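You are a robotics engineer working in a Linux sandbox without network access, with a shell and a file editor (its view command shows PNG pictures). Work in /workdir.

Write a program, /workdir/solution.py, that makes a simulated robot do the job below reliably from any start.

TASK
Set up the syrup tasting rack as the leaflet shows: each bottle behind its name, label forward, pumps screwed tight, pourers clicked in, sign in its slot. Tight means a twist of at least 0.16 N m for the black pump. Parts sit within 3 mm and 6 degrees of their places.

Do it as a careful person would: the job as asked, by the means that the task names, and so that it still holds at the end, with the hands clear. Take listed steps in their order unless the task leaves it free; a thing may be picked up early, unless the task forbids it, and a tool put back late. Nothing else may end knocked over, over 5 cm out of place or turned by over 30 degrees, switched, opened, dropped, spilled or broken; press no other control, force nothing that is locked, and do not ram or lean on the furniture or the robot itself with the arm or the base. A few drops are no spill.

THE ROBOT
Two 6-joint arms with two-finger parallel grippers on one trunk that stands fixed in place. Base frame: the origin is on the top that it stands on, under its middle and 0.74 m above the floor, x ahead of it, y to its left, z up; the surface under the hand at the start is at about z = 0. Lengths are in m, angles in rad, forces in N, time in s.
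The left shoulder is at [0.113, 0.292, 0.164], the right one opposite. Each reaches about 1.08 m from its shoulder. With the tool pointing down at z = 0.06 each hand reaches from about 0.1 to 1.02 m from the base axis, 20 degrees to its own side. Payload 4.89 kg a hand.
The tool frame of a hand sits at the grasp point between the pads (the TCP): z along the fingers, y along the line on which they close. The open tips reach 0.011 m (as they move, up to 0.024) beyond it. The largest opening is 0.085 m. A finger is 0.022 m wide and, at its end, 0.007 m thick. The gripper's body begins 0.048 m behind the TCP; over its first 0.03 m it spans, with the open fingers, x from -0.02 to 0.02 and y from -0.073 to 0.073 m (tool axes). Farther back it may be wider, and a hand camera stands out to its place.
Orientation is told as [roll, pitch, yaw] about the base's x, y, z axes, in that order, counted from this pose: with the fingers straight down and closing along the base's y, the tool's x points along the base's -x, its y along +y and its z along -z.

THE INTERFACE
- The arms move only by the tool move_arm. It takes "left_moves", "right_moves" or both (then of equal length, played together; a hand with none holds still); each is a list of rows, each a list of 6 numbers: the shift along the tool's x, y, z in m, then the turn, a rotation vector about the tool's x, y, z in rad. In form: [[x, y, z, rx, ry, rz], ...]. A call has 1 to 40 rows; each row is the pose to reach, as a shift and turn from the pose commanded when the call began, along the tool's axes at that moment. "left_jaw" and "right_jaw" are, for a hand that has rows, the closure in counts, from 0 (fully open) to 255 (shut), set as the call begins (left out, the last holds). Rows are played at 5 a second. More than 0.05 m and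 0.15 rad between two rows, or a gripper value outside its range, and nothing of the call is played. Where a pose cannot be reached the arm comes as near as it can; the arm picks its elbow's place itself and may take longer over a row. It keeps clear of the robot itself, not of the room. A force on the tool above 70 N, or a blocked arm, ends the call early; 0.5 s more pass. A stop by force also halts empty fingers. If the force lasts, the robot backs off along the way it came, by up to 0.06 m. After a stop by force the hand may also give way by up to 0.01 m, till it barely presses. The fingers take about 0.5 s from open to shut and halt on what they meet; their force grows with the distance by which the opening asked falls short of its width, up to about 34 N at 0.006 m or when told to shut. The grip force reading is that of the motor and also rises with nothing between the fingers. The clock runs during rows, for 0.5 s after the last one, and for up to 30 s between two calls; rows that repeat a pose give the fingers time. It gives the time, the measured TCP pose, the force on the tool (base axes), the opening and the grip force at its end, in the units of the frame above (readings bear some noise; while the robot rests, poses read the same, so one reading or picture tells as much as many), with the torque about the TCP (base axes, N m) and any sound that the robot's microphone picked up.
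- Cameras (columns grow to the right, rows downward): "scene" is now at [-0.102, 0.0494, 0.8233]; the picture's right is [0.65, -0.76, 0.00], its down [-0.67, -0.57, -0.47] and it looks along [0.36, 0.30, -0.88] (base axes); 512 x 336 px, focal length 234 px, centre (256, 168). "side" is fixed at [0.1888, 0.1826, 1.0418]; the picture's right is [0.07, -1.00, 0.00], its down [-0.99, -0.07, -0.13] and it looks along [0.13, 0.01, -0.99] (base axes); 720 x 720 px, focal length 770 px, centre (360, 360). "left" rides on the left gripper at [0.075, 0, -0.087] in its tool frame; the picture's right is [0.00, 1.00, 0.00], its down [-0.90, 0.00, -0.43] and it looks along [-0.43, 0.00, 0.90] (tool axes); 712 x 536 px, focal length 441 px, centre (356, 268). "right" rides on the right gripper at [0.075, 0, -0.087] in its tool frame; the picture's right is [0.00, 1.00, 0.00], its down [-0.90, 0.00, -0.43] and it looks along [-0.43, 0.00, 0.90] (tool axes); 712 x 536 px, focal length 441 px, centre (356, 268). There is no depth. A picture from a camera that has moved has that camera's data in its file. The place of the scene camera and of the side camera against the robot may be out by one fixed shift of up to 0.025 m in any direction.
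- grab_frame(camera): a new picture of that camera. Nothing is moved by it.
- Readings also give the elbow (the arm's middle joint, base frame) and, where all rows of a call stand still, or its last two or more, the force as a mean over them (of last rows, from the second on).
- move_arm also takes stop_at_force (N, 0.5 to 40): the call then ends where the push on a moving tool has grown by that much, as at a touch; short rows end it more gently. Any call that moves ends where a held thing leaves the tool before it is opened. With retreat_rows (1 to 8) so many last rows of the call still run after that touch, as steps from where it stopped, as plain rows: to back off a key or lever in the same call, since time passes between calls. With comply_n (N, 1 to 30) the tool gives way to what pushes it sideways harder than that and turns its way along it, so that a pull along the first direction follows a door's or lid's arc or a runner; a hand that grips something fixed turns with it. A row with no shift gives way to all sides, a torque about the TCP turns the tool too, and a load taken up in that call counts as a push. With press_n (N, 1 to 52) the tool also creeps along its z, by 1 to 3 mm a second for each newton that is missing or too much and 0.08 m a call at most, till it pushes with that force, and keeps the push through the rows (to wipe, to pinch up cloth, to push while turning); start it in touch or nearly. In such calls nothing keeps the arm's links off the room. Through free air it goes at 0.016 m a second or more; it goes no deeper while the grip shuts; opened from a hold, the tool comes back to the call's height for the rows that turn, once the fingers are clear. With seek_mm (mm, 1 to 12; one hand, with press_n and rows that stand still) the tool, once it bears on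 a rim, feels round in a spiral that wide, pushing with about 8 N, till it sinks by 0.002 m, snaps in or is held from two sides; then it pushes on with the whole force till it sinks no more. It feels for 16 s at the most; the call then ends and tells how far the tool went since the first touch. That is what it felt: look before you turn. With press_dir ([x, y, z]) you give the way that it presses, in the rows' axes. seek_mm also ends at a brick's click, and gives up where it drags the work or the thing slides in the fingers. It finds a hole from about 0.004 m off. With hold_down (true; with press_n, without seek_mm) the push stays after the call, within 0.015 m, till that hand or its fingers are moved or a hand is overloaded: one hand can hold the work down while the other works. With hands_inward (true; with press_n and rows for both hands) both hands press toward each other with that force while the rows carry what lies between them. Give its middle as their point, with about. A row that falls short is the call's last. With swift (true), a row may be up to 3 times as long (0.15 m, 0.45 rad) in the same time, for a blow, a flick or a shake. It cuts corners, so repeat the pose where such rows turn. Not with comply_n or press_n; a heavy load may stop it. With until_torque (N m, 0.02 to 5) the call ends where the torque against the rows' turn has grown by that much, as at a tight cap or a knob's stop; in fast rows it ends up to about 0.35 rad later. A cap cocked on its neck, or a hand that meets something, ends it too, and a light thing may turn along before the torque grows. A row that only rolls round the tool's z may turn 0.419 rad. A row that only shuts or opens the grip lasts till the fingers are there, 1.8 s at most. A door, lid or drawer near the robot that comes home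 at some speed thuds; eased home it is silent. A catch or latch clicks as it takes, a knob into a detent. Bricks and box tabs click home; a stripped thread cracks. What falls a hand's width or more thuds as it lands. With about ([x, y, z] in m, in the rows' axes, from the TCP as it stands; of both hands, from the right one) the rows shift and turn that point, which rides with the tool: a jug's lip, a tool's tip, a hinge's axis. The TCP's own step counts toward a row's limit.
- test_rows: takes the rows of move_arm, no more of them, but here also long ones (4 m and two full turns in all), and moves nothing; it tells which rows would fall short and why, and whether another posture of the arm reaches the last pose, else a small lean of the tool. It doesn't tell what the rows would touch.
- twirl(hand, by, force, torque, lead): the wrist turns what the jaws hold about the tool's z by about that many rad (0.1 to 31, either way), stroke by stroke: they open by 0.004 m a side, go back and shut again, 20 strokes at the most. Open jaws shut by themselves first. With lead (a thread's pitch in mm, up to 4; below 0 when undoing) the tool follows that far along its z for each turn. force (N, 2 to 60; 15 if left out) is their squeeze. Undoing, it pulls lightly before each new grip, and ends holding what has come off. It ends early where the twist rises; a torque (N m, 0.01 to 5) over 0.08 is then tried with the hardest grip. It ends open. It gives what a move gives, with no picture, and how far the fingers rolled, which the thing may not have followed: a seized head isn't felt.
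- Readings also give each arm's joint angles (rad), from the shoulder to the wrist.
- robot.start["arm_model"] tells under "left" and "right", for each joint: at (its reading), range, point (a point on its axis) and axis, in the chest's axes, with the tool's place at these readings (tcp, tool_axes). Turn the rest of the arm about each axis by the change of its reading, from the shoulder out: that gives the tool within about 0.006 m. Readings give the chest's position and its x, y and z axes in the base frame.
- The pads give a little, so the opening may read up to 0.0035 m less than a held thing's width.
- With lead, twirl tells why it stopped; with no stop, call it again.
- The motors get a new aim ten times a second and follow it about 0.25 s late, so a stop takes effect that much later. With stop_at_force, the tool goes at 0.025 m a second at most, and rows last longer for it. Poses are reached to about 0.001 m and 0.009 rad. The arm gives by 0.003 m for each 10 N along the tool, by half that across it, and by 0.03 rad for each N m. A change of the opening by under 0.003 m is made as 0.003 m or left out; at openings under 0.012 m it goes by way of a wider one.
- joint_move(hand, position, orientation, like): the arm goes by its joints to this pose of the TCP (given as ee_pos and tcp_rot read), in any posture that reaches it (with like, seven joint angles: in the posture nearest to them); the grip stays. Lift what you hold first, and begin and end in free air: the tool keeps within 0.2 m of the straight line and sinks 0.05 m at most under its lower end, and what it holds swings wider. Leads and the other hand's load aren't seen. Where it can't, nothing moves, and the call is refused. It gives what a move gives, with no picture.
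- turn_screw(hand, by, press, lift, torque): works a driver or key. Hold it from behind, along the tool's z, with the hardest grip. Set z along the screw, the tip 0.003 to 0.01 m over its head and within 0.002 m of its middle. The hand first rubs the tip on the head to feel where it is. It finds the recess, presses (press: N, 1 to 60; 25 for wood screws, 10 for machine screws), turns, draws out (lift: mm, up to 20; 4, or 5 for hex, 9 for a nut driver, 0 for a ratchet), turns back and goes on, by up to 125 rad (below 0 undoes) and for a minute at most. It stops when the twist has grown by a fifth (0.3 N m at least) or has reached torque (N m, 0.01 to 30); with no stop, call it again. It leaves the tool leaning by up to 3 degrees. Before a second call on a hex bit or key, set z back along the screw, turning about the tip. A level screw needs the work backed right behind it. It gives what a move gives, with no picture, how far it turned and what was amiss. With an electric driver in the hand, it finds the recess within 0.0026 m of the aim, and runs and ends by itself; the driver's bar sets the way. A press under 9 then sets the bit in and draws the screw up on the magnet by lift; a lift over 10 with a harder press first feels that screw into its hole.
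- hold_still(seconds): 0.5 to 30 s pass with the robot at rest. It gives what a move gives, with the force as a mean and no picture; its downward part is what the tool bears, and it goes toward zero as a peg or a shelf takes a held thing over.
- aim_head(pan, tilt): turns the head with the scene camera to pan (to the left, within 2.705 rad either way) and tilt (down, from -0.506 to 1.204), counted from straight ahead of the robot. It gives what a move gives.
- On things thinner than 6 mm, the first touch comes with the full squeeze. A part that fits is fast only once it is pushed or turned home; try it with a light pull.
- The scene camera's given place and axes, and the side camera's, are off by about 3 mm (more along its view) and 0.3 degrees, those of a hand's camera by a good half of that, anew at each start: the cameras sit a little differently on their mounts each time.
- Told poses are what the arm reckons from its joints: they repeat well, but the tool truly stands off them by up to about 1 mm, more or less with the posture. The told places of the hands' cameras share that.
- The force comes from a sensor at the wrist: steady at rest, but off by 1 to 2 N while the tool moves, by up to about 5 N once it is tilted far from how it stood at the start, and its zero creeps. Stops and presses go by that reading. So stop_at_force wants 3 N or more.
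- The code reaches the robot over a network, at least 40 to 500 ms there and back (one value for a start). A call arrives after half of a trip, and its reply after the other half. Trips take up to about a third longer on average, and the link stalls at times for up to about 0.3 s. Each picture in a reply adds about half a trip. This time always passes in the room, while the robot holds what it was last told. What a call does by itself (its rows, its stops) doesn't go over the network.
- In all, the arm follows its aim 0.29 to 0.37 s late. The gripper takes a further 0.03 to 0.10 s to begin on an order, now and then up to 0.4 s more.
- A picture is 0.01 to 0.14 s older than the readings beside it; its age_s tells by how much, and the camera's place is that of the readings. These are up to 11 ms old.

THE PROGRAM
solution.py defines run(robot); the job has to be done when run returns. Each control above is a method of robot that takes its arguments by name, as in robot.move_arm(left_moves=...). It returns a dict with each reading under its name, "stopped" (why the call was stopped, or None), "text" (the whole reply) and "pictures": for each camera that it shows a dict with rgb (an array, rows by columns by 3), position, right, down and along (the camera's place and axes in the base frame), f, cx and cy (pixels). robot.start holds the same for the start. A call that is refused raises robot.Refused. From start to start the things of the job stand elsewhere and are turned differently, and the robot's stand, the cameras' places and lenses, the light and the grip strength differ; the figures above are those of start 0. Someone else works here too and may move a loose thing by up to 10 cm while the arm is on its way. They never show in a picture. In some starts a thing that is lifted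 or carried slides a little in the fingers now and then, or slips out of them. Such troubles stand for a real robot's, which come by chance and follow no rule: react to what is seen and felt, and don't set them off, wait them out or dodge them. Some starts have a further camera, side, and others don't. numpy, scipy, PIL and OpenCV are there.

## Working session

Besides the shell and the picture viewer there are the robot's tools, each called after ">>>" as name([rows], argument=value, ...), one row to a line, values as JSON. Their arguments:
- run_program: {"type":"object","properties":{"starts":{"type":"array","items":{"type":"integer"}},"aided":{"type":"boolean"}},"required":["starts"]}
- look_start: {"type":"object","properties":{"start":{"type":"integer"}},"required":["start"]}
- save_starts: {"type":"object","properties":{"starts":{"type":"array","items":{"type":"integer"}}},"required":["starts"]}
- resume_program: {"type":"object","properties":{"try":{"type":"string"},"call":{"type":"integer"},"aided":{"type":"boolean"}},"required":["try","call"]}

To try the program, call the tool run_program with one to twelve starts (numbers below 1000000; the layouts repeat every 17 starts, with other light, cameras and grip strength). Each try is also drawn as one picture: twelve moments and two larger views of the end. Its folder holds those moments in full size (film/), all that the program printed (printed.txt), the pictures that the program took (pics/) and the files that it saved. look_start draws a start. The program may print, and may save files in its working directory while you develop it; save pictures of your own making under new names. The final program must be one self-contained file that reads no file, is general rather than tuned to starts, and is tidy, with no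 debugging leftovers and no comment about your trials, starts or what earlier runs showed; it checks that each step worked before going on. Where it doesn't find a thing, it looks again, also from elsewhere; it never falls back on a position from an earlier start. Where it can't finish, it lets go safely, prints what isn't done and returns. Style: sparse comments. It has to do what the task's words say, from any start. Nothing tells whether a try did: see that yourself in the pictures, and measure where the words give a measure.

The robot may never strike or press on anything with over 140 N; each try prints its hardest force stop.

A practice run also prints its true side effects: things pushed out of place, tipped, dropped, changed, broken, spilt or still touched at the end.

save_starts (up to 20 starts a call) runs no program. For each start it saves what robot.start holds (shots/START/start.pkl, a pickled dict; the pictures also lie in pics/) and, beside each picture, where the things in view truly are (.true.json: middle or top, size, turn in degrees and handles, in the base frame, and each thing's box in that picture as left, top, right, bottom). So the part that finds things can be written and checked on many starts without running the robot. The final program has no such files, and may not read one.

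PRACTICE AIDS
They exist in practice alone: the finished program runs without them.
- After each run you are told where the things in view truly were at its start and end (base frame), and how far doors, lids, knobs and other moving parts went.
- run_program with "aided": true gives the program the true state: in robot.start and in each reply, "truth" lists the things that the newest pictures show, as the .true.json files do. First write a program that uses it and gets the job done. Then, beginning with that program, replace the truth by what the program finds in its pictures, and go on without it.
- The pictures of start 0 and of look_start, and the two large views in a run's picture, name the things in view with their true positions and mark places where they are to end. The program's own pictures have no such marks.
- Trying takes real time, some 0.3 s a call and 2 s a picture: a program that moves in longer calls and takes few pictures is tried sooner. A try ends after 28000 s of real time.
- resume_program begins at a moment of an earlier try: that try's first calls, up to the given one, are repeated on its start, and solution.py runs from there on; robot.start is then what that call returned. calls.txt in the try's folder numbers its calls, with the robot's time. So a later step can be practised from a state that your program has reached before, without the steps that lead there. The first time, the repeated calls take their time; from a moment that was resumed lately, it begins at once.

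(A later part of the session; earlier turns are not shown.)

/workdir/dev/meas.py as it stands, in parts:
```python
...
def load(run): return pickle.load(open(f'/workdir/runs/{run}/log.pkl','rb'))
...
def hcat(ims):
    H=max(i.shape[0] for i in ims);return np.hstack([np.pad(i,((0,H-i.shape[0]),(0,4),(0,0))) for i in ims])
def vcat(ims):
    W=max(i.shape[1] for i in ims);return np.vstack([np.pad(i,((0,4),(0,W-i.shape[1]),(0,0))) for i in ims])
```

>>> run_program(starts=[23,24,25,26,27,28,29,30,31,32,33], aided=true)

```text
start 23: the program ran to its end; ended at 33 s after 17 calls; force stops 0; side effects: none; picture: runs/012_start23/film.png
truly, at the start (base frame, m): tasting rack middle [0.192, 0.228, 0.02], turned -122.0 degrees; rose sample bottle middle [0.415, 0.255, 0.056], turned -126.0 degrees; mint sample bottle middle [0.446, 0.13, 0.056], turned -162.0 degrees; mango sample bottle middle [0.361, 0.188, 0.056], turned -138.0 degrees; blueberry sample bottle middle [0.509, 0.357, 0.056], turned -150.0 degrees; caramel sample bottle middle [0.517, 0.246, 0.056], turned -132.0 degrees; tasting sign middle [0.174, 0.001, 0.061], turned -135.0 degrees; black pump middle [0.382, -0.008, 0.084], turned 36.0 degrees; black pump middle [0.327, -0.048, 0.084], turned 36.0 degrees; black pump middle [0.271, -0.088, 0.084], turned 36.0 degrees; steel pourer middle [0.297, 0.128, 0.045], turned -129.0 degrees; steel pourer middle [0.256, 0.077, 0.045], turned -129.0 degrees; pump stand middle [0.318, -0.037, 0.052], turned -54.0 degrees; leaflet middle [0.621, -0.001, 0.133], turned -135.0 degrees; pourer block middle [0.278, 0.101, 0.013], turned -129.0 degrees; sign rest middle [0.174, 0.001, 0.013], turned -135.0 degrees
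truly, at the end (base frame, m): tasting rack middle [0.192, 0.228, 0.02], turned -122.0 degrees; rose sample bottle middle [0.415, 0.255, 0.056], turned -126.0 degrees; mint sample bottle middle [0.446, 0.13, 0.056], turned -162.0 degrees; mango sample bottle middle [0.361, 0.188, 0.056], turned -138.0 degrees; blueberry sample bottle middle [0.509, 0.357, 0.056], turned -150.0 degrees; caramel sample bottle middle [0.517, 0.246, 0.056], turned -132.0 degrees; tasting sign middle [0.174, 0.001, 0.061], turned -135.0 degrees; black pump middle [0.382, -0.008, 0.084], turned 36.0 degrees; black pump middle [0.327, -0.048, 0.084], turned 36.0 degrees; black pump middle [0.271, -0.088, 0.084], turned 36.0 degrees; steel pourer middle [0.297, 0.128, 0.045], turned -129.0 degrees; steel pourer middle [0.256, 0.077, 0.045], turned -129.0 degrees; pourer block middle [0.278, 0.101, 0.013], turned -129.0 degrees; pump stand middle [0.318, -0.037, 0.052], turned -54.0 degrees; sign rest middle [0.174, 0.001, 0.013], turned -135.0 degrees; leaflet middle [0.621, -0.001, 0.133], turned -135.0 degrees

start 24: the program ran to its end; ended at 34 s after 17 calls; force stops 0; side effects: none; picture: runs/012_start24/film.png
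truly, at the start (base frame, m): tasting rack middle [0.197, 0.287, 0.02], turned -130.0 degrees; rose sample bottle middle [0.389, 0.277, 0.056], turned -137.0 degrees; mint sample bottle middle [0.452, 0.197, 0.056], turned -139.0 degrees; mango sample bottle middle [0.304, 0.242, 0.056], turned -126.0 degrees; blueberry sample bottle middle [0.444, 0.36, 0.056], turned -140.0 degrees; caramel sample bottle middle [0.513, 0.288, 0.056], turned -129.0 degrees; tasting sign middle [0.182, 0.002, 0.061], turned -149.0 degrees; black pump middle [0.371, 0.134, 0.084], turned 83.0 degrees; black pump middle [0.362, 0.066, 0.084], turned 83.0 degrees; black pump middle [0.354, -0.001, 0.084], turned 83.0 degrees; steel pourer middle [0.245, 0.188, 0.045], turned -139.0 degrees; steel pourer middle [0.196, 0.144, 0.045], turned -139.0 degrees; leaflet middle [0.621, 0.054, 0.133], turned -135.0 degrees; pump stand middle [0.348, 0.068, 0.052], turned -7.0 degrees; pourer block middle [0.222, 0.165, 0.013], turned -139.0 degrees; sign rest middle [0.182, 0.002, 0.013], turned -149.0 degrees
truly, at the end (base frame, m): tasting rack middle [0.197, 0.287, 0.02], turned -130.0 degrees; rose sample bottle middle [0.389, 0.277, 0.056], turned -137.0 degrees; mint sample bottle middle [0.452, 0.197, 0.056], turned -139.0 degrees; mango sample bottle middle [0.304, 0.242, 0.056], turned -126.0 degrees; blueberry sample bottle middle [0.444, 0.36, 0.056], turned -140.0 degrees; caramel sample bottle middle [0.513, 0.288, 0.056], turned -129.0 degrees; tasting sign middle [0.182, 0.002, 0.061], turned -149.0 degrees; black pump middle [0.371, 0.134, 0.084], turned 83.0 degrees; black pump middle [0.362, 0.066, 0.084], turned 83.0 degrees; black pump middle [0.354, -0.001, 0.084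], turned 83.0 degrees; steel pourer middle [0.245, 0.188, 0.045], turned -139.0 degrees; steel pourer middle [0.196, 0.144, 0.045], turned -139.0 degrees; pump stand middle [0.348, 0.068, 0.052], turned -7.0 degrees; pourer block middle [0.222, 0.165, 0.013], turned -139.0 degrees; sign rest middle [0.182, 0.002, 0.013], turned -149.0 degrees; leaflet middle [0.621, 0.054, 0.133], turned -135.0 degrees

start 25: the program ran to its end; ended at 38 s after 17 calls; force stops 0; side effects: none; picture: runs/012_start25/film.png
truly, at the start (base frame, m): tasting rack middle [0.18, 0.242, 0.02], turned -133.0 degrees; rose sample bottle middle [0.397, 0.294, 0.056], turned -136.0 degrees; mint sample bottle middle [0.451, 0.168, 0.056], turned -134.0 degrees; mango sample bottle middle [0.364, 0.224, 0.056], turned -127.0 degrees; blueberry sample bottle middle [0.463, 0.418, 0.056], turned -152.0 degrees; caramel sample bottle middle [0.483, 0.271, 0.056], turned 92.0 degrees; tasting sign middle [0.135, 0.022, 0.061], turned -111.0 degrees; black pump middle [0.4, 0.094, 0.084], turned 45.0 degrees; black pump middle [0.351, 0.046, 0.084], turned 45.0 degrees; black pump middle [0.303, -0.002, 0.084], turned 45.0 degrees; steel pourer middle [0.253, 0.19, 0.045], turned -126.0 degrees; steel pourer middle [0.214, 0.137, 0.045], turned -126.0 degrees; leaflet middle [0.621, 0.1, 0.133], turned -133.0 degrees; pump stand middle [0.341, 0.056, 0.052], turned -45.0 degrees; pourer block middle [0.235, 0.162, 0.013], turned -126.0 degrees
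truly, at the end (base frame, m): tasting rack middle [0.18, 0.242, 0.02], turned -133.0 degrees; rose sample bottle middle [0.397, 0.294, 0.056], turned -136.0 degrees; mint sample bottle middle [0.451, 0.168, 0.056], turned -134.0 degrees; mango sample bottle middle [0.364, 0.224, 0.056], turned -127.0 degrees; blueberry sample bottle middle [0.463, 0.418, 0.056], turned -152.0 degrees; caramel sample bottle middle [0.483, 0.271, 0.056], turned 92.0 degrees; tasting sign middle [0.135, 0.022, 0.061], turned -111.0 degrees; black pump middle [0.4, 0.094, 0.084], turned 45.0 degrees; black pump middle [0.351, 0.046, 0.084], turned 45.0 degrees; black pump middle [0.303, -0.002, 0.084], turned 45.0 degrees; steel pourer middle [0.253, 0.19, 0.045], turned -126.0 degrees; steel pourer middle [0.214, 0.137, 0.045], turned -126.0 degrees; pump stand middle [0.341, 0.056, 0.052], turned -45.0 degrees; pourer block middle [0.235, 0.162, 0.013], turned -126.0 degrees; sign rest middle [0.135, 0.022, 0.013], turned -111.0 degrees; leaflet middle [0.621, 0.1, 0.133], turned -133.0 degrees

start 26: the program ran to its end; ended at 34 s after 17 calls; force stops 0; side effects: none; picture: runs/012_start26/film.png
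truly, at the start (base frame, m): tasting rack middle [0.218, 0.285, 0.02], turned -148.0 degrees; rose sample bottle middle [0.432, 0.271, 0.056], turned -135.0 degrees; mint sample bottle middle [0.423, 0.101, 0.056], turned 165.0 degrees; mango sample bottle middle [0.358, 0.188, 0.056], turned -135.0 degrees; blueberry sample bottle middle [0.48, 0.336, 0.056], turned -124.0 degrees; caramel sample bottle middle [0.515, 0.162, 0.056], turned -126.0 degrees; tasting sign middle [0.19, 0.043, 0.061], turned -129.0 degrees; black pump middle [0.293, 0.008, 0.084], turned 54.0 degrees; black pump middle [0.254, -0.048, 0.084], turned 54.0 degrees; black pump middle [0.214, -0.103, 0.084], turned 54.0 degrees; steel pourer middle [0.297, 0.152, 0.045], turned -134.0 degrees; steel pourer middle [0.251, 0.105, 0.045], turned -134.0 degrees; leaflet middle [0.605, -0.001, 0.133], turned -125.0 degrees; pump stand middle [0.242, -0.039, 0.052], turned -36.0 degrees; pourer block middle [0.275, 0.127, 0.013], turned -134.0 degrees; sign rest middle [0.19, 0.043, 0.013], turned -129.0 degrees
truly, at the end (base frame, m): tasting rack middle [0.218, 0.285, 0.02], turned -148.0 degrees; rose sample bottle middle [0.432, 0.271, 0.056], turned -135.0 degrees; mint sample bottle middle [0.423, 0.101, 0.056], turned 165.0 degrees; mango sample bottle middle [0.358, 0.188, 0.056], turned -135.0 degrees; blueberry sample bottle middle [0.48, 0.336, 0.056], turned -124.0 degrees; caramel sample bottle middle [0.515, 0.162, 0.056], turned -126.0 degrees; tasting sign middle [0.19, 0.043, 0.061], turned -129.0 degrees; black pump middle [0.293, 0.008, 0.084], turned 54.0 degrees; black pump middle [0.254, -0.048, 0.084], turned 54.0 degrees; black pump middle [0.214, -0.103, 0.084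], turned 54.0 degrees; steel pourer middle [0.297, 0.152, 0.045], turned -134.0 degrees; steel pourer middle [0.251, 0.105, 0.045], turned -134.0 degrees; pourer block middle [0.275, 0.127, 0.013], turned -134.0 degrees; sign rest middle [0.19, 0.043, 0.013], turned -129.0 degrees; pump stand middle [0.242, -0.039, 0.052], turned -36.0 degrees; leaflet middle [0.605, -0.001, 0.133], turned -125.0 degrees

start 27: the program ran to its end; ended at 34 s after 17 calls; force stops 0; side effects: none; picture: runs/012_start27/film.png
truly, at the start (base frame, m): tasting rack middle [0.22, 0.274, 0.02], turned -145.0 degrees; rose sample bottle middle [0.397, 0.267, 0.056], turned -129.0 degrees; mint sample bottle middle [0.457, 0.168, 0.056], turned 69.0 degrees; mango sample bottle middle [0.347, 0.215, 0.056], turned -130.0 degrees; blueberry sample bottle middle [0.473, 0.329, 0.056], turned -145.0 degrees; caramel sample bottle middle [0.557, 0.198, 0.056], turned -141.0 degrees; tasting sign middle [0.147, -0.014, 0.061], turned -138.0 degrees; black pump middle [0.39, 0.096, 0.084], turned 68.0 degrees; black pump middle [0.364, 0.033, 0.084], turned 68.0 degrees; black pump middle [0.339, -0.03, 0.084], turned 68.0 degrees; steel pourer middle [0.3, 0.143, 0.045], turned -135.0 degrees; steel pourer middle [0.253, 0.096, 0.045], turned -135.0 degrees; leaflet middle [0.588, -0.062, 0.133], turned -133.0 degrees; pump stand middle [0.351, 0.038, 0.052], turned -22.0 degrees; pourer block middle [0.277, 0.118, 0.013], turned -135.0 degrees
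truly, at the end (base frame, m): tasting rack middle [0.22, 0.274, 0.02], turned -145.0 degrees; rose sample bottle middle [0.397, 0.267, 0.056], turned -129.0 degrees; mint sample bottle middle [0.457, 0.168, 0.056], turned 69.0 degrees; mango sample bottle middle [0.347, 0.215, 0.056], turned -130.0 degrees; blueberry sample bottle middle [0.473, 0.329, 0.056], turned -145.0 degrees; caramel sample bottle middle [0.557, 0.198, 0.056], turned -141.0 degrees; tasting sign middle [0.147, -0.014, 0.061], turned -138.0 degrees; black pump middle [0.39, 0.096, 0.084], turned 68.0 degrees; black pump middle [0.364, 0.033, 0.084], turned 68.0 degrees; black pump middle [0.339, -0.03, 0.084], turned 68.0 degrees; steel pourer middle [0.3, 0.143, 0.045], turned -135.0 degrees; steel pourer middle [0.253, 0.096, 0.045], turned -135.0 degrees; pourer block middle [0.277, 0.118, 0.013], turned -135.0 degrees; pump stand middle [0.351, 0.038, 0.052], turned -22.0 degrees; sign rest middle [0.147, -0.014, 0.013], turned -138.0 degrees; leaflet middle [0.588, -0.062, 0.133], turned -133.0 degrees

start 28: the program ran to its end; ended at 32 s after 17 calls; force stops 0; side effects: none; picture: runs/012_start28/film.png
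truly, at the start (base frame, m): tasting rack middle [0.2, 0.231, 0.02], turned -139.0 degrees; rose sample bottle middle [0.426, 0.267, 0.056], turned -120.0 degrees; mint sample bottle middle [0.467, 0.165, 0.056], turned 177.0 degrees; mango sample bottle middle [0.367, 0.205, 0.056], turned -143.0 degrees; blueberry sample bottle middle [0.449, 0.442, 0.056], turned -112.0 degrees; caramel sample bottle middle [0.507, 0.237, 0.056], turned -125.0 degrees; tasting sign middle [0.161, 0.001, 0.061], turned -135.0 degrees; black pump middle [0.326, 0.007, 0.084], turned 42.0 degrees; black pump middle [0.275, -0.038, 0.084], turned 42.0 degrees; black pump middle [0.225, -0.083, 0.084], turned 42.0 degrees; steel pourer middle [0.289, 0.155, 0.045], turned -137.0 degrees; steel pourer middle [0.24, 0.11, 0.045], turned -137.0 degrees; leaflet middle [0.572, 0.016, 0.133], turned -139.0 degrees; pump stand middle [0.266, -0.027, 0.052], turned -48.0 degrees; pourer block middle [0.266, 0.132, 0.013], turned -137.0 degrees; sign rest middle [0.161, 0.001, 0.013], turned -135.0 degrees
truly, at the end (base frame, m): tasting rack middle [0.2, 0.231, 0.02], turned -139.0 degrees; rose sample bottle middle [0.426, 0.267, 0.056], turned -120.0 degrees; mint sample bottle middle [0.467, 0.165, 0.056], turned 177.0 degrees; mango sample bottle middle [0.367, 0.205, 0.056], turned -143.0 degrees; blueberry sample bottle middle [0.449, 0.442, 0.056], turned -112.0 degrees; caramel sample bottle middle [0.507, 0.237, 0.056], turned -125.0 degrees; tasting sign middle [0.161, 0.001, 0.061], turned -135.0 degrees; black pump middle [0.326, 0.007, 0.084], turned 42.0 degrees; black pump middle [0.275, -0.038, 0.084], turned 42.0 degrees; black pump middle [0.225, -0.083, 0.084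], turned 42.0 degrees; steel pourer middle [0.289, 0.155, 0.045], turned -137.0 degrees; steel pourer middle [0.24, 0.11, 0.045], turned -137.0 degrees; pourer block middle [0.266, 0.132, 0.013], turned -137.0 degrees; pump stand middle [0.266, -0.027, 0.052], turned -48.0 degrees; leaflet middle [0.572, 0.016, 0.133], turned -139.0 degrees; sign rest middle [0.161, 0.001, 0.013], turned -135.0 degrees

start 29: the program ran to its end; ended at 34 s after 17 calls; force stops 0; side effects: none; picture: runs/012_start29/film.png
truly, at the start (base frame, m): tasting rack middle [0.208, 0.196, 0.02], turned -134.0 degrees; rose sample bottle middle [0.435, 0.274, 0.056], turned 13.0 degrees; mint sample bottle middle [0.489, 0.159, 0.056], turned -123.0 degrees; mango sample bottle middle [0.377, 0.18, 0.056], turned -118.0 degrees; blueberry sample bottle middle [0.409, 0.375, 0.056], turned 118.0 degrees; caramel sample bottle middle [0.53, 0.381, 0.056], turned 88.0 degrees; tasting sign middle [0.191, -0.014, 0.061], turned -142.0 degrees; black pump middle [0.408, 0.065, 0.084], turned 45.0 degrees; black pump middle [0.359, 0.017, 0.084], turned 45.0 degrees; black pump middle [0.311, -0.031, 0.084], turned 45.0 degrees; steel pourer middle [0.321, 0.116, 0.045], turned -143.0 degrees; steel pourer middle [0.268, 0.076, 0.045], turned -143.0 degrees; pump stand middle [0.349, 0.027, 0.052], turned -45.0 degrees; leaflet middle [0.588, -0.017, 0.133], turned -124.0 degrees; pourer block middle [0.295, 0.095, 0.013], turned -143.0 degrees; sign rest middle [0.191, -0.014, 0.013], turned -142.0 degrees
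truly, at the end (base frame, m): tasting rack middle [0.208, 0.196, 0.02], turned -134.0 degrees; rose sample bottle middle [0.435, 0.274, 0.056], turned 13.0 degrees; mint sample bottle middle [0.489, 0.159, 0.056], turned -123.0 degrees; mango sample bottle middle [0.377, 0.18, 0.056], turned -118.0 degrees; blueberry sample bottle middle [0.409, 0.375, 0.056], turned 118.0 degrees; caramel sample bottle middle [0.53, 0.381, 0.056], turned 88.0 degrees; tasting sign middle [0.191, -0.014, 0.061], turned -142.0 degrees; black pump middle [0.408, 0.065, 0.084], turned 45.0 degrees; black pump middle [0.359, 0.017, 0.084], turned 45.0 degrees; black pump middle [0.311, -0.031, 0.084], turned 45.0 degrees; steel pourer middle [0.321, 0.116, 0.045], turned -143.0 degrees; steel pourer middle [0.268, 0.076, 0.045], turned -143.0 degrees; pourer block middle [0.295, 0.095, 0.013], turned -143.0 degrees; pump stand middle [0.349, 0.027, 0.052], turned -45.0 degrees; sign rest middle [0.191, -0.014, 0.013], turned -142.0 degrees; leaflet middle [0.588, -0.017, 0.133], turned -124.0 degrees

start 30: the program ran to its end; ended at 32 s after 17 calls; force stops 0; side effects: none; picture: runs/012_start30/film.png
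truly, at the start (base frame, m): tasting rack middle [0.234, 0.283, 0.02], turned -130.0 degrees; rose sample bottle middle [0.408, 0.288, 0.056], turned -130.0 degrees; mint sample bottle middle [0.448, 0.124, 0.056], turned -138.0 degrees; mango sample bottle middle [0.372, 0.215, 0.056], turned -129.0 degrees; blueberry sample bottle middle [0.516, 0.377, 0.056], turned -121.0 degrees; caramel sample bottle middle [0.543, 0.229, 0.056], turned 6.0 degrees; tasting sign middle [0.16, 0.008, 0.061], turned -117.0 degrees; black pump middle [0.377, 0.058, 0.084], turned 55.0 degrees; black pump middle [0.338, 0.002, 0.084], turned 55.0 degrees; black pump middle [0.299, -0.054, 0.084], turned 55.0 degrees; steel pourer middle [0.272, 0.149, 0.045], turned -151.0 degrees; steel pourer middle [0.215, 0.116, 0.045], turned -151.0 degrees; pump stand middle [0.327, 0.01, 0.052], turned -35.0 degrees; leaflet middle [0.72, 0.087, 0.133], turned -137.0 degrees; pourer block middle [0.244, 0.131, 0.013], turned -151.0 degrees
truly, at the end (base frame, m): tasting rack middle [0.234, 0.283, 0.02], turned -130.0 degrees; rose sample bottle middle [0.408, 0.288, 0.056], turned -130.0 degrees; mint sample bottle middle [0.448, 0.124, 0.056], turned -138.0 degrees; mango sample bottle middle [0.372, 0.215, 0.056], turned -129.0 degrees; blueberry sample bottle middle [0.516, 0.377, 0.056], turned -121.0 degrees; caramel sample bottle middle [0.543, 0.229, 0.056], turned 6.0 degrees; tasting sign middle [0.16, 0.008, 0.061], turned -117.0 degrees; black pump middle [0.377, 0.058, 0.084], turned 55.0 degrees; black pump middle [0.338, 0.002, 0.084], turned 55.0 degrees; black pump middle [0.299, -0.054, 0.084], turned 55.0 degrees; steel pourer middle [0.272, 0.149, 0.045], turned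 -151.0 degrees; steel pourer middle [0.215, 0.116, 0.045], turned -151.0 degrees; pourer block middle [0.244, 0.131, 0.013], turned -151.0 degrees; pump stand middle [0.327, 0.01, 0.052], turned -35.0 degrees; sign rest middle [0.16, 0.008, 0.013], turned -117.0 degrees

start 31: the program ran to its end; ended at 36 s after 17 calls; force stops 0; side effects: none; picture: runs/012_start31/film.png
truly, at the start (base frame, m): tasting rack middle [0.215, 0.267, 0.02], turned -144.0 degrees; rose sample bottle middle [0.411, 0.262, 0.056], turned -120.0 degrees; mint sample bottle middle [0.409, 0.128, 0.056], turned -157.0 degrees; mango sample bottle middle [0.36, 0.21, 0.056], turned -137.0 degrees; blueberry sample bottle middle [0.53, 0.319, 0.056], turned -137.0 degrees; caramel sample bottle middle [0.536, 0.171, 0.056], turned -108.0 degrees; tasting sign middle [0.18, 0.061, 0.061], turned -132.0 degrees; black pump middle [0.369, 0.023, 0.084], turned 59.0 degrees; black pump middle [0.334, -0.035, 0.084], turned 59.0 degrees; black pump middle [0.298, -0.093, 0.084], turned 59.0 degrees; steel pourer middle [0.302, 0.166, 0.045], turned -143.0 degrees; steel pourer middle [0.25, 0.127, 0.045], turned -143.0 degrees; leaflet middle [0.684, 0.097, 0.133], turned -134.0 degrees; pump stand middle [0.321, -0.027, 0.052], turned -31.0 degrees; pourer block middle [0.277, 0.145, 0.013], turned -143.0 degrees
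truly, at the end (base frame, m): tasting rack middle [0.215, 0.267, 0.02], turned -144.0 degrees; rose sample bottle middle [0.411, 0.262, 0.056], turned -120.0 degrees; mint sample bottle middle [0.409, 0.128, 0.056], turned -157.0 degrees; mango sample bottle middle [0.36, 0.21, 0.056], turned -137.0 degrees; blueberry sample bottle middle [0.53, 0.319, 0.056], turned -137.0 degrees; caramel sample bottle middle [0.536, 0.171, 0.056], turned -108.0 degrees; tasting sign middle [0.18, 0.061, 0.061], turned -132.0 degrees; black pump middle [0.369, 0.023, 0.084], turned 59.0 degrees; black pump middle [0.334, -0.035, 0.084], turned 59.0 degrees; black pump middle [0.298, -0.093, 0.084], turned 59.0 degrees; steel pourer middle [0.302, 0.166, 0.045], turned -143.0 degrees; steel pourer middle [0.25, 0.127, 0.045], turned -143.0 degrees; pourer block middle [0.277, 0.145, 0.013], turned -143.0 degrees; pump stand middle [0.321, -0.027, 0.052], turned -31.0 degrees; sign rest middle [0.18, 0.061, 0.013], turned -132.0 degrees

start 32: the program ran to its end; ended at 32 s after 17 calls; force stops 0; side effects: none; picture: runs/012_start32/film.png
truly, at the start (base frame, m): tasting rack middle [0.201, 0.232, 0.02], turned -144.0 degrees; rose sample bottle middle [0.421, 0.265, 0.056], turned -148.0 degrees; mint sample bottle middle [0.408, 0.124, 0.056], turned -158.0 degrees; mango sample bottle middle [0.358, 0.212, 0.056], turned -148.0 degrees; blueberry sample bottle middle [0.492, 0.325, 0.056], turned -152.0 degrees; caramel sample bottle middle [0.545, 0.249, 0.056], turned -168.0 degrees; tasting sign middle [0.242, -0.026, 0.061], turned -157.0 degrees; black pump middle [0.479, 0.054, 0.084], turned 44.0 degrees; black pump middle [0.43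, 0.007, 0.084], turned 44.0 degrees; black pump middle [0.381, -0.04, 0.084], turned 44.0 degrees; steel pourer middle [0.285, 0.155, 0.045], turned -131.0 degrees; steel pourer middle [0.241, 0.106, 0.045], turned -131.0 degrees; pump stand middle [0.42, 0.017, 0.052], turned -46.0 degrees; sign rest middle [0.242, -0.026, 0.013], turned -157.0 degrees; pourer block middle [0.264, 0.13, 0.013], turned -131.0 degrees; leaflet middle [0.663, 0.009, 0.133], turned -136.0 degrees
truly, at the end (base frame, m): tasting rack middle [0.201, 0.232, 0.02], turned -144.0 degrees; rose sample bottle middle [0.421, 0.265, 0.056], turned -148.0 degrees; mint sample bottle middle [0.408, 0.124, 0.056], turned -158.0 degrees; mango sample bottle middle [0.358, 0.212, 0.056], turned -148.0 degrees; blueberry sample bottle middle [0.492, 0.325, 0.056], turned -152.0 degrees; caramel sample bottle middle [0.545, 0.249, 0.056], turned -168.0 degrees; tasting sign middle [0.242, -0.026, 0.061], turned -157.0 degrees; black pump middle [0.479, 0.054, 0.084], turned 44.0 degrees; black pump middle [0.43, 0.007, 0.084], turned 44.0 degrees; black pump middle [0.381, -0.04, 0.084], turned 44.0 degrees; steel pourer middle [0.285, 0.155, 0.045], turned -131.0 degrees; steel pourer middle [0.241, 0.106, 0.045], turned -131.0 degrees; pourer block middle [0.264, 0.13, 0.013], turned -131.0 degrees; pump stand middle [0.42, 0.017, 0.052], turned -46.0 degrees; sign rest middle [0.242, -0.026, 0.013], turned -157.0 degrees

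start 33: the program ran to its end; ended at 31 s after 17 calls; force stops 0; side effects: none; picture: runs/012_start33/film.png
truly, at the start (base frame, m): tasting rack middle [0.19, 0.221, 0.02], turned -124.0 degrees; rose sample bottle middle [0.438, 0.268, 0.056], turned -149.0 degrees; mint sample bottle middle [0.49, 0.142, 0.056], turned -152.0 degrees; mango sample bottle middle [0.379, 0.223, 0.056], turned -46.0 degrees; blueberry sample bottle middle [0.492, 0.384, 0.056], turned -109.0 degrees; caramel sample bottle middle [0.557, 0.208, 0.056], turned -132.0 degrees; tasting sign middle [0.162, -0.016, 0.061], turned -148.0 degrees; black pump middle [0.399, 0.017, 0.084], turned 44.0 degrees; black pump middle [0.35, -0.03, 0.084], turned 44.0 degrees; black pump middle [0.301, -0.078, 0.084], turned 44.0 degrees; steel pourer middle [0.295, 0.141, 0.045], turned -133.0 degrees; steel pourer middle [0.25, 0.093, 0.045], turned -133.0 degrees; leaflet middle [0.62, -0.031, 0.133], turned -135.0 degrees; pump stand middle [0.34, -0.02, 0.052], turned -46.0 degrees; pourer block middle [0.274, 0.116, 0.013], turned -133.0 degrees
truly, at the end (base frame, m): tasting rack middle [0.19, 0.221, 0.02], turned -124.0 degrees; rose sample bottle middle [0.438, 0.268, 0.056], turned -149.0 degrees; mint sample bottle middle [0.49, 0.142, 0.056], turned -152.0 degrees; mango sample bottle middle [0.379, 0.223, 0.056], turned -46.0 degrees; blueberry sample bottle middle [0.492, 0.384, 0.056], turned -109.0 degrees; caramel sample bottle middle [0.557, 0.208, 0.056], turned -132.0 degrees; tasting sign middle [0.162, -0.016, 0.061], turned -148.0 degrees; black pump middle [0.399, 0.017, 0.084], turned 44.0 degrees; black pump middle [0.35, -0.03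, 0.084], turned 44.0 degrees; black pump middle [0.301, -0.078, 0.084], turned 44.0 degrees; steel pourer middle [0.295, 0.141, 0.045], turned -133.0 degrees; steel pourer middle [0.25, 0.093, 0.045], turned -133.0 degrees; pourer block middle [0.274, 0.116, 0.013], turned -133.0 degrees; pump stand middle [0.34, -0.02, 0.052], turned -46.0 degrees; sign rest middle [0.162, -0.016, 0.013], turned -148.0 degrees; leaflet middle [0.62, -0.031, 0.133], turned -135.0 degrees
```

```bash
cd /workdir && ls && cat dev/base.py
```

```text
dev
pics
runs
shots
solution.py
start0
v
import numpy as np, json, time, pickle
from scipy.spatial.transform import Rotation as Rot
R0=np.diag([-1.,1,-1])
def rmat(rpy): return Rot.from_euler('xyz',rpy).as_matrix()@R0
def rpy(R): return Rot.from_matrix(R@R0).as_euler('xyz')
def rz(a): c,s=np.cos(a),np.sin(a); return np.array([[c,-s,0],[s,c,0],[0,0,1.]])
def ry(a): c,s=np.cos(a),np.sin(a); return np.array([[c,0,s],[0,1.,0],[-s,0,c]])
def rx(a): c,s=np.cos(a),np.sin(a); return np.array([[1.,0,0],[0,c,-s],[0,s,c]])
def wrap(a): return (a+np.pi)%(2*np.pi)-np.pi
M=np.diag([1.,-1,1]);TZ=np.array([[-1.,0,0],[0,0,1],[0,1,0]]);B=np.array([0.06,-0.42,0.164])
def fk(h,q):
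    A=rz(q[0]);U=A@ry(q[1]);F=U@ry(q[2]);W=F@ry(-q[3]);V=W@rx(-q[4]);R=V@ry(q[5])@TZ
    p=B+A@[0,0.134,0]+U@[0,0,0.425]+F@[0,0,0.392]+W@[0.1,0,0]+V@[0,0.242,0]
    return (M@p,M@R@M) if h=='left' else (p,R)
def ik(h,p,R):
    if h=='left': p,R=M@p,M@R@M
    w=p-0.242*R[:,2]-B;r=np.hypot(w[0],w[1])
    if r<0.135: return None
    q0=np.arctan2(w[1],w[0])-np.arcsin(0.134/r);A=rz(q0);z=A.T@R[:,2];w=A.T@w
    q4=np.arccos(np.clip(z[1],-1,1));phi=np.arctan2(-z[0],-z[2])
    x,y=w[0]-0.1*np.cos(phi),w[2]+0.1*np.sin(phi)
    c=(x*x+y*y-0.425**2-0.392**2)/(2*0.425*0.392)
    if abs(c)>1: return None
    q2=np.arccos(c);q1=np.arctan2(x,y)-np.arctan2(0.392*np.sin(q2),0.425+0.392*c)
    E=(A@ry(phi)@rx(-q4)).T@R@TZ.T
    return np.array([wrap(q0),q1,q2,q1+q2-phi,q4,np.arctan2(E[0,2],E[0,0])])
def look_pose(target,az,el,dist):
    pitch=-(np.pi/2-el-np.arctan2(0.43,0.903))
    R=rz(az)@ry(pitch)@R0
    al=R@np.array([-0.43,0,0.903])
    cam=np.array(target)-al*dist
    return cam-R@np.array([0.075,0,-0.087]),R
class Bot:
    def __init__(s,robot):
        s.robot=robot;s.r=robot.start;s.T=robot.start.get('truth');s.log=[]
    def pose(s,h): return np.array(s.r[h+'_ee_pos']),rmat(s.r[h+'_tcp_rot'])
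    def q(s,h): return np.delete(np.array(s.r[h+'_joint angles']),2)
    def rows(s,h,poses):
        p0,Ra=s.pose(h)
        return [[float(x) for x in np.r_[Ra.T@(p-p0),Rot.from_matrix(Ra.T@R).as_rotvec()]] for p,R in poses]
    def say(s,h,tag=''):
        r=s.r
        print(tag,h,'t',r['time'],r['stopped'],r[h+'_ee_pos'],r[h+'_tcp_rot'],'q',r[h+'_joint angles'],'F',r[h+'_contact_force'],'T',r[h+'_torque'],'o',r[h+'_opening'],r[h+'_finger_force'],{k:v for k,v in r.items() if 'sound' in k})
    def play(s,h,poses,jaw=None,**k):
        for i in range(0,len(poses),20):
            a={h+'_moves':s.rows(h,poses[i:i+20])}
            if jaw is not None: a[h+'_jaw']=int(jaw)
            s.r=s.robot.move_arm(**a,**k)
            if s.r['stopped']: break
        s.say(h,'GO')
        return s.r
    def line(s,h,p,R=None,step=0.04,turn=0.12,**k):
        p0,Ra=s.pose(h);p=np.array(p,float)
        if R is None: R=Ra
        w=Rot.from_matrix(Ra.T@R).as_rotvec()
        n=int(max(np.linalg.norm(p-p0)/step,np.linalg.norm(w)/turn))+1
        return s.play(h,[(p0+(p-p0)*t,Ra@Rot.from_rotvec(w*t).as_matrix()) for t in np.arange(1,n+1)/n],**k)
    def joints(s,h,q,**k):
        q0=s.q(h);q=np.array(q);n=1
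        while True:
            P=[fk(h,q0+(q-q0)*t) for t in np.arange(0,n+1)/n]
            if all(np.linalg.norm(a[0]-b[0])<0.042 and Rot.from_matrix(a[1].T@b[1]).magnitude()<0.13 for a,b in zip(P,P[1:])): break
            n+=1
        return s.play(h,P[1:],**k)
    def go(s,h,p,R,**k):
        q=ik(h,np.array(p,float),R)
        if q is None: print('UNREACHABLE',h,p);return None
        return s.joints(h,q,**k)
    def snap(s,cam,tag=''):
        g=s.robot.grab_frame(camera=cam);s.T=g.get('truth',s.T)
        s.log.append(dict(tag=tag,cam=cam,pic=g['pictures'][cam],r={k:v for k,v in s.r.items() if k not in('pictures','truth')},truth=g.get('truth')))
        return g
    def dump(s): pickle.dump(s.log,open('log.pkl','wb'))
    def things(s,name): return [t for t in s.robot.start['truth'] if name in t['name']]
```

```bash
cd /workdir && cat dev/common.py dev/meas.py dev/tile.py && cat dev/e6.py && ls runs dev v
```

```text
D=np.radians
def jaw(w): return int(np.clip(round(255*(1-w/0.085)),0,255))
def down(a): return rz(a)@R0
def tr(b,name,cam='side'):
    b.snap(cam)
    for t in b.T:
        if any(n in t['name'] for n in name.split(',')): print('   TRUTH',t['name'],t['centre'],t['yaw'],t['tilt'],t['foot_top_z'],{k:v for k,v in t.items() if k not in('name','centre','yaw','tilt','foot_top_z','size','box')})
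def run(robot):
    b=Bot(robot)
    try: body(b,robot)
    finally: b.dump()
Bot.say=lambda *a:None
def brief(b,h,tag=''):
    r=b.r;print(tag,r[h+'_ee_pos'][2],r[h+'_tcp_rot'][2],'Fz',r[h+'_contact_force'][2],'Tz',r[h+'_torque'][2],r['stopped'],[l for l in r['text'].split('\n') if not l.startswith(('left_','right_','chest','head','time','stopped')) and 'allow' not in l])
def tp(b):
    b.snap('right');print([(t['centre'],t['yaw']) for t in b.T if 0.2<t['centre'][0]<0.26 and t['centre'][1]>0.19])
import cv2,pickle,numpy as np
exec(open('/workdir/dev/base.py').read())
def load(run): return pickle.load(open(f'/workdir/runs/{run}/log.pkl','rb'))
def proj(p,X):
    d=np.asarray(X)-p['position'];z=d@p['along']
    return np.stack([p['cx']+p['f']*(d@p['right'])/z,p['cy']+p['f']*(d@p['down'])/z],-1)
def ortho(p,o,u,v,ur,vr,s=5,grid=10):
    # ranges in mm, s px per mm
    U,V=np.meshgrid(np.arange(ur[0]*s,ur[1]*s)/s,np.arange(vr[1]*s,vr[0]*s,-1)/s)
    X=np.asarray(o)+U[...,None]*np.asarray(u)/1000+V[...,None]*np.asarray(v)/1000
    uv=(proj(p,X)-0.5).astype(np.float32)
    im=cv2.remap(np.ascontiguousarray(p['rgb'][...,::-1]),uv[...,0],uv[...,1],cv2.INTER_CUBIC)
    im=(255*(im/255.)**0.7).astype(np.uint8)
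    for a in range(int(np.ceil(ur[0]/grid))*grid,ur[1],grid):
        x=int((a-ur[0])*s);im[::4,x]=(0,0,255);cv2.putText(im,str(a),(x+2,10),0,0.35,(255,0,0))
    for a in range(int(np.ceil(vr[0]/grid))*grid,vr[1],grid):
        y=int((vr[1]-a)*s)
        if y<im.shape[0]: im[y,::4]=(0,0,255);cv2.putText(im,str(a),(2,y-2),0,0.35,(255,0,0))
    return im
def hcat(ims):
    H=max(i.shape[0] for i in ims);return np.hstack([np.pad(i,((0,H-i.shape[0]),(0,4),(0,0))) for i in ims])
def vcat(ims):
    W=max(i.shape[1] for i in ims);return np.vstack([np.pad(i,((0,4),(0,W-i.shape[1]),(0,0))) for i in ims])
import sys
from PIL import Image, ImageDraw
def tile(out,files,cols=2,w=None):
    ims=[Image.open(f).convert('RGB') for f in files]
    if w: ims=[i.resize((w,int(i.height*w/i.width)),Image.LANCZOS) for i in ims]
    W=max(i.width for i in ims);H=max(i.height for i in ims)
    rows=(len(ims)+cols-1)//cols
    S=Image.new('RGB',(W*cols,H*rows))
    for k,i in enumerate(ims):
        ImageDraw.Draw(i).text((3,3),files[k].split('/')[-1],fill=(255,255,0))
        S.paste(i,((k%cols)*W,(k//cols)*H))
    S.save(out)
if __name__=='__main__':
    tile(sys.argv[1],sys.argv[4:],int(sys.argv[2]),int(sys.argv[3]) or None)
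def campose(cam,az,off):
    R=rz(az)@ry(0.444-off)@R0
    return np.array(cam)-R@np.array([0.075,0,-0.087]),R
def body(b,robot):
    b.r=robot.aim_head(pan=-0.6,tilt=1.0)
    for h,views in (('left',[((0.40,0.36,0.44),45,0.2),((0.26,0.30,0.42),-45,0.15),((0.36,0.36,0.40),-135,0.35)]),
                    ('right',[((0.20,0.22,0.45),-45,0.2),((0.24,0.03,0.45),45,0.2),((0.36,0.10,0.45),135,0.2),((0.36,0.22,0.43),215,0.3)])):
        for cam,az,off in views:
            p,R=campose(cam,D(az),off)
            r=b.go(h,p,R)
            if r is None or r['stopped']: print(h,cam,r and r['stopped'])
            b.snap(h,'survey')
        if h=='left': b.joints('left',[-2.6,0,1.4,1.4,1.571,-1.0])
dev:
base.py
common.py
e2.py
e3.py
e4.py
e5.py
e6.py
kin.py
meas.py
tile.py

runs:
002_start1
003_start12
004_start12
005_start12
006_start12
007_start12
008_start12
009_start12
010_start4
011_start0
011_start1
011_start2
011_start3
011_start4
011_start5
012_start23
012_start24
012_start25
012_start26
012_start27
012_start28
012_start29
012_start30
012_start31
012_start32
012_start33

v:
a.png
b.png
c.png
side0.png
side1.png
```

```bash
cd /workdir && python3 - <<'E'
exec(open('dev/meas.py').read())
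L=load('012_start25')
ims=[np.ascontiguousarray(e['pic']['rgb'][...,::-1]) for e in L]
ims=[cv2.resize(i,None,fx=0.7,fy=0.7,interpolation=cv2.INTER_AREA) for i in ims]
cv2.imwrite('v/a.png',vcat([hcat(ims[:3]),hcat(ims[3:6]),hcat(ims[6:])]))
for t in L[4]['truth']: print(t)
print(L[0]['pic'].keys())
E
cat runs/012_start25/calls.txt | head -30
```

```text
{'name': 'tasting rack', 'centre': [0.18, 0.242, 0.02], 'size': [0.444, 0.084, 0.04], 'yaw': -133.0, 'tilt': 0, 'foot_top_z': [0.0, 0.04]}
{'name': 'rose sample bottle', 'centre': [0.397, 0.294, 0.056], 'size': [0.05, 0.05, 0.112], 'yaw': -136.0, 'tilt': 0, 'foot_top_z': [0.0, 0.112]}
{'name': 'mint sample bottle', 'centre': [0.451, 0.168, 0.056], 'size': [0.05, 0.05, 0.112], 'yaw': -134.0, 'tilt': 0, 'foot_top_z': [0.0, 0.112]}
{'name': 'mango sample bottle', 'centre': [0.364, 0.224, 0.056], 'size': [0.05, 0.05, 0.112], 'yaw': -127.0, 'tilt': 0, 'foot_top_z': [0.0, 0.112]}
{'name': 'blueberry sample bottle', 'centre': [0.463, 0.418, 0.056], 'size': [0.05, 0.05, 0.112], 'yaw': -152.0, 'tilt': 0, 'foot_top_z': [0.0, 0.112]}
{'name': 'caramel sample bottle', 'centre': [0.483, 0.271, 0.056], 'size': [0.05, 0.05, 0.112], 'yaw': 92.0, 'tilt': 0, 'foot_top_z': [0.0, 0.112]}
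{'name': 'tasting sign', 'centre': [0.135, 0.022, 0.061], 'size': [0.064, 0.004, 0.11], 'yaw': -111.0, 'tilt': 0, 'foot_top_z': [0.006, 0.116]}
{'name': 'black pump', 'centre': [0.4, 0.094, 0.084], 'size': [0.034, 0.062, 0.121], 'yaw': 45.0, 'tilt': 0, 'foot_top_z': [0.023, 0.144]}
{'name': 'black pump', 'centre': [0.351, 0.046, 0.084], 'size': [0.034, 0.062, 0.121], 'yaw': 45.0, 'tilt': 0, 'foot_top_z': [0.023, 0.144]}
{'name': 'black pump', 'centre': [0.303, -0.002, 0.084], 'size': [0.034, 0.062, 0.121], 'yaw': 45.0, 'tilt': 0, 'foot_top_z': [0.023, 0.144]}
{'name': 'steel pourer', 'centre': [0.253, 0.19, 0.045], 'size': [0.028, 0.031, 0.076], 'yaw': -126.0, 'tilt': 0, 'foot_top_z': [0.007, 0.083]}
{'name': 'steel pourer', 'centre': [0.214, 0.137, 0.045], 'size': [0.028, 0.031, 0.076], 'yaw': -126.0, 'tilt': 0, 'foot_top_z': [0.007, 0.083]}
{'name': 'pump stand', 'centre': [0.341, 0.056, 0.052], 'size': [0.064, 0.2, 0.103], 'yaw': -45.0, 'tilt': 0, 'foot_top_z': [0.0, 0.103]}
{'name': 'pourer block', 'centre': [0.235, 0.162, 0.013], 'size': [0.12, 0.044, 0.025], 'yaw': -126.0, 'tilt': 0, 'foot_top_z': [0.0, 0.025]}
{'name': 'sign rest', 'centre': [0.135, 0.022, 0.013], 'size': [0.08, 0.05, 0.026], 'yaw': -111.0, 'tilt': 0, 'foot_top_z': [0.0, 0.026]}
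{'name': 'leaflet', 'centre': [0.621, 0.1, 0.133], 'size': [0.42, 0.193, 0.265], 'yaw': -133.0, 'tilt': 0, 'foot_top_z': [0.0, 0.265]}
dict_keys(['position', 'right', 'down', 'along', 'f', 'cx', 'cy', 'age_s', 'rgb'])
1 2.1 s aim_head
2 4.6 s move_arm
3 5.1 s grab_frame
4 8.9 s move_arm
5 9.2 s grab_frame
6 13.1 s move_arm
7 13.5 s grab_frame
8 18.9 s move_arm
9 22.5 s move_arm
10 25.1 s move_arm
11 25.5 s grab_frame
12 29.3 s move_arm
13 29.8 s grab_frame
14 33.7 s move_arm
15 34.0 s grab_frame
16 37.5 s move_arm
17 37.8 s grab_frame
```

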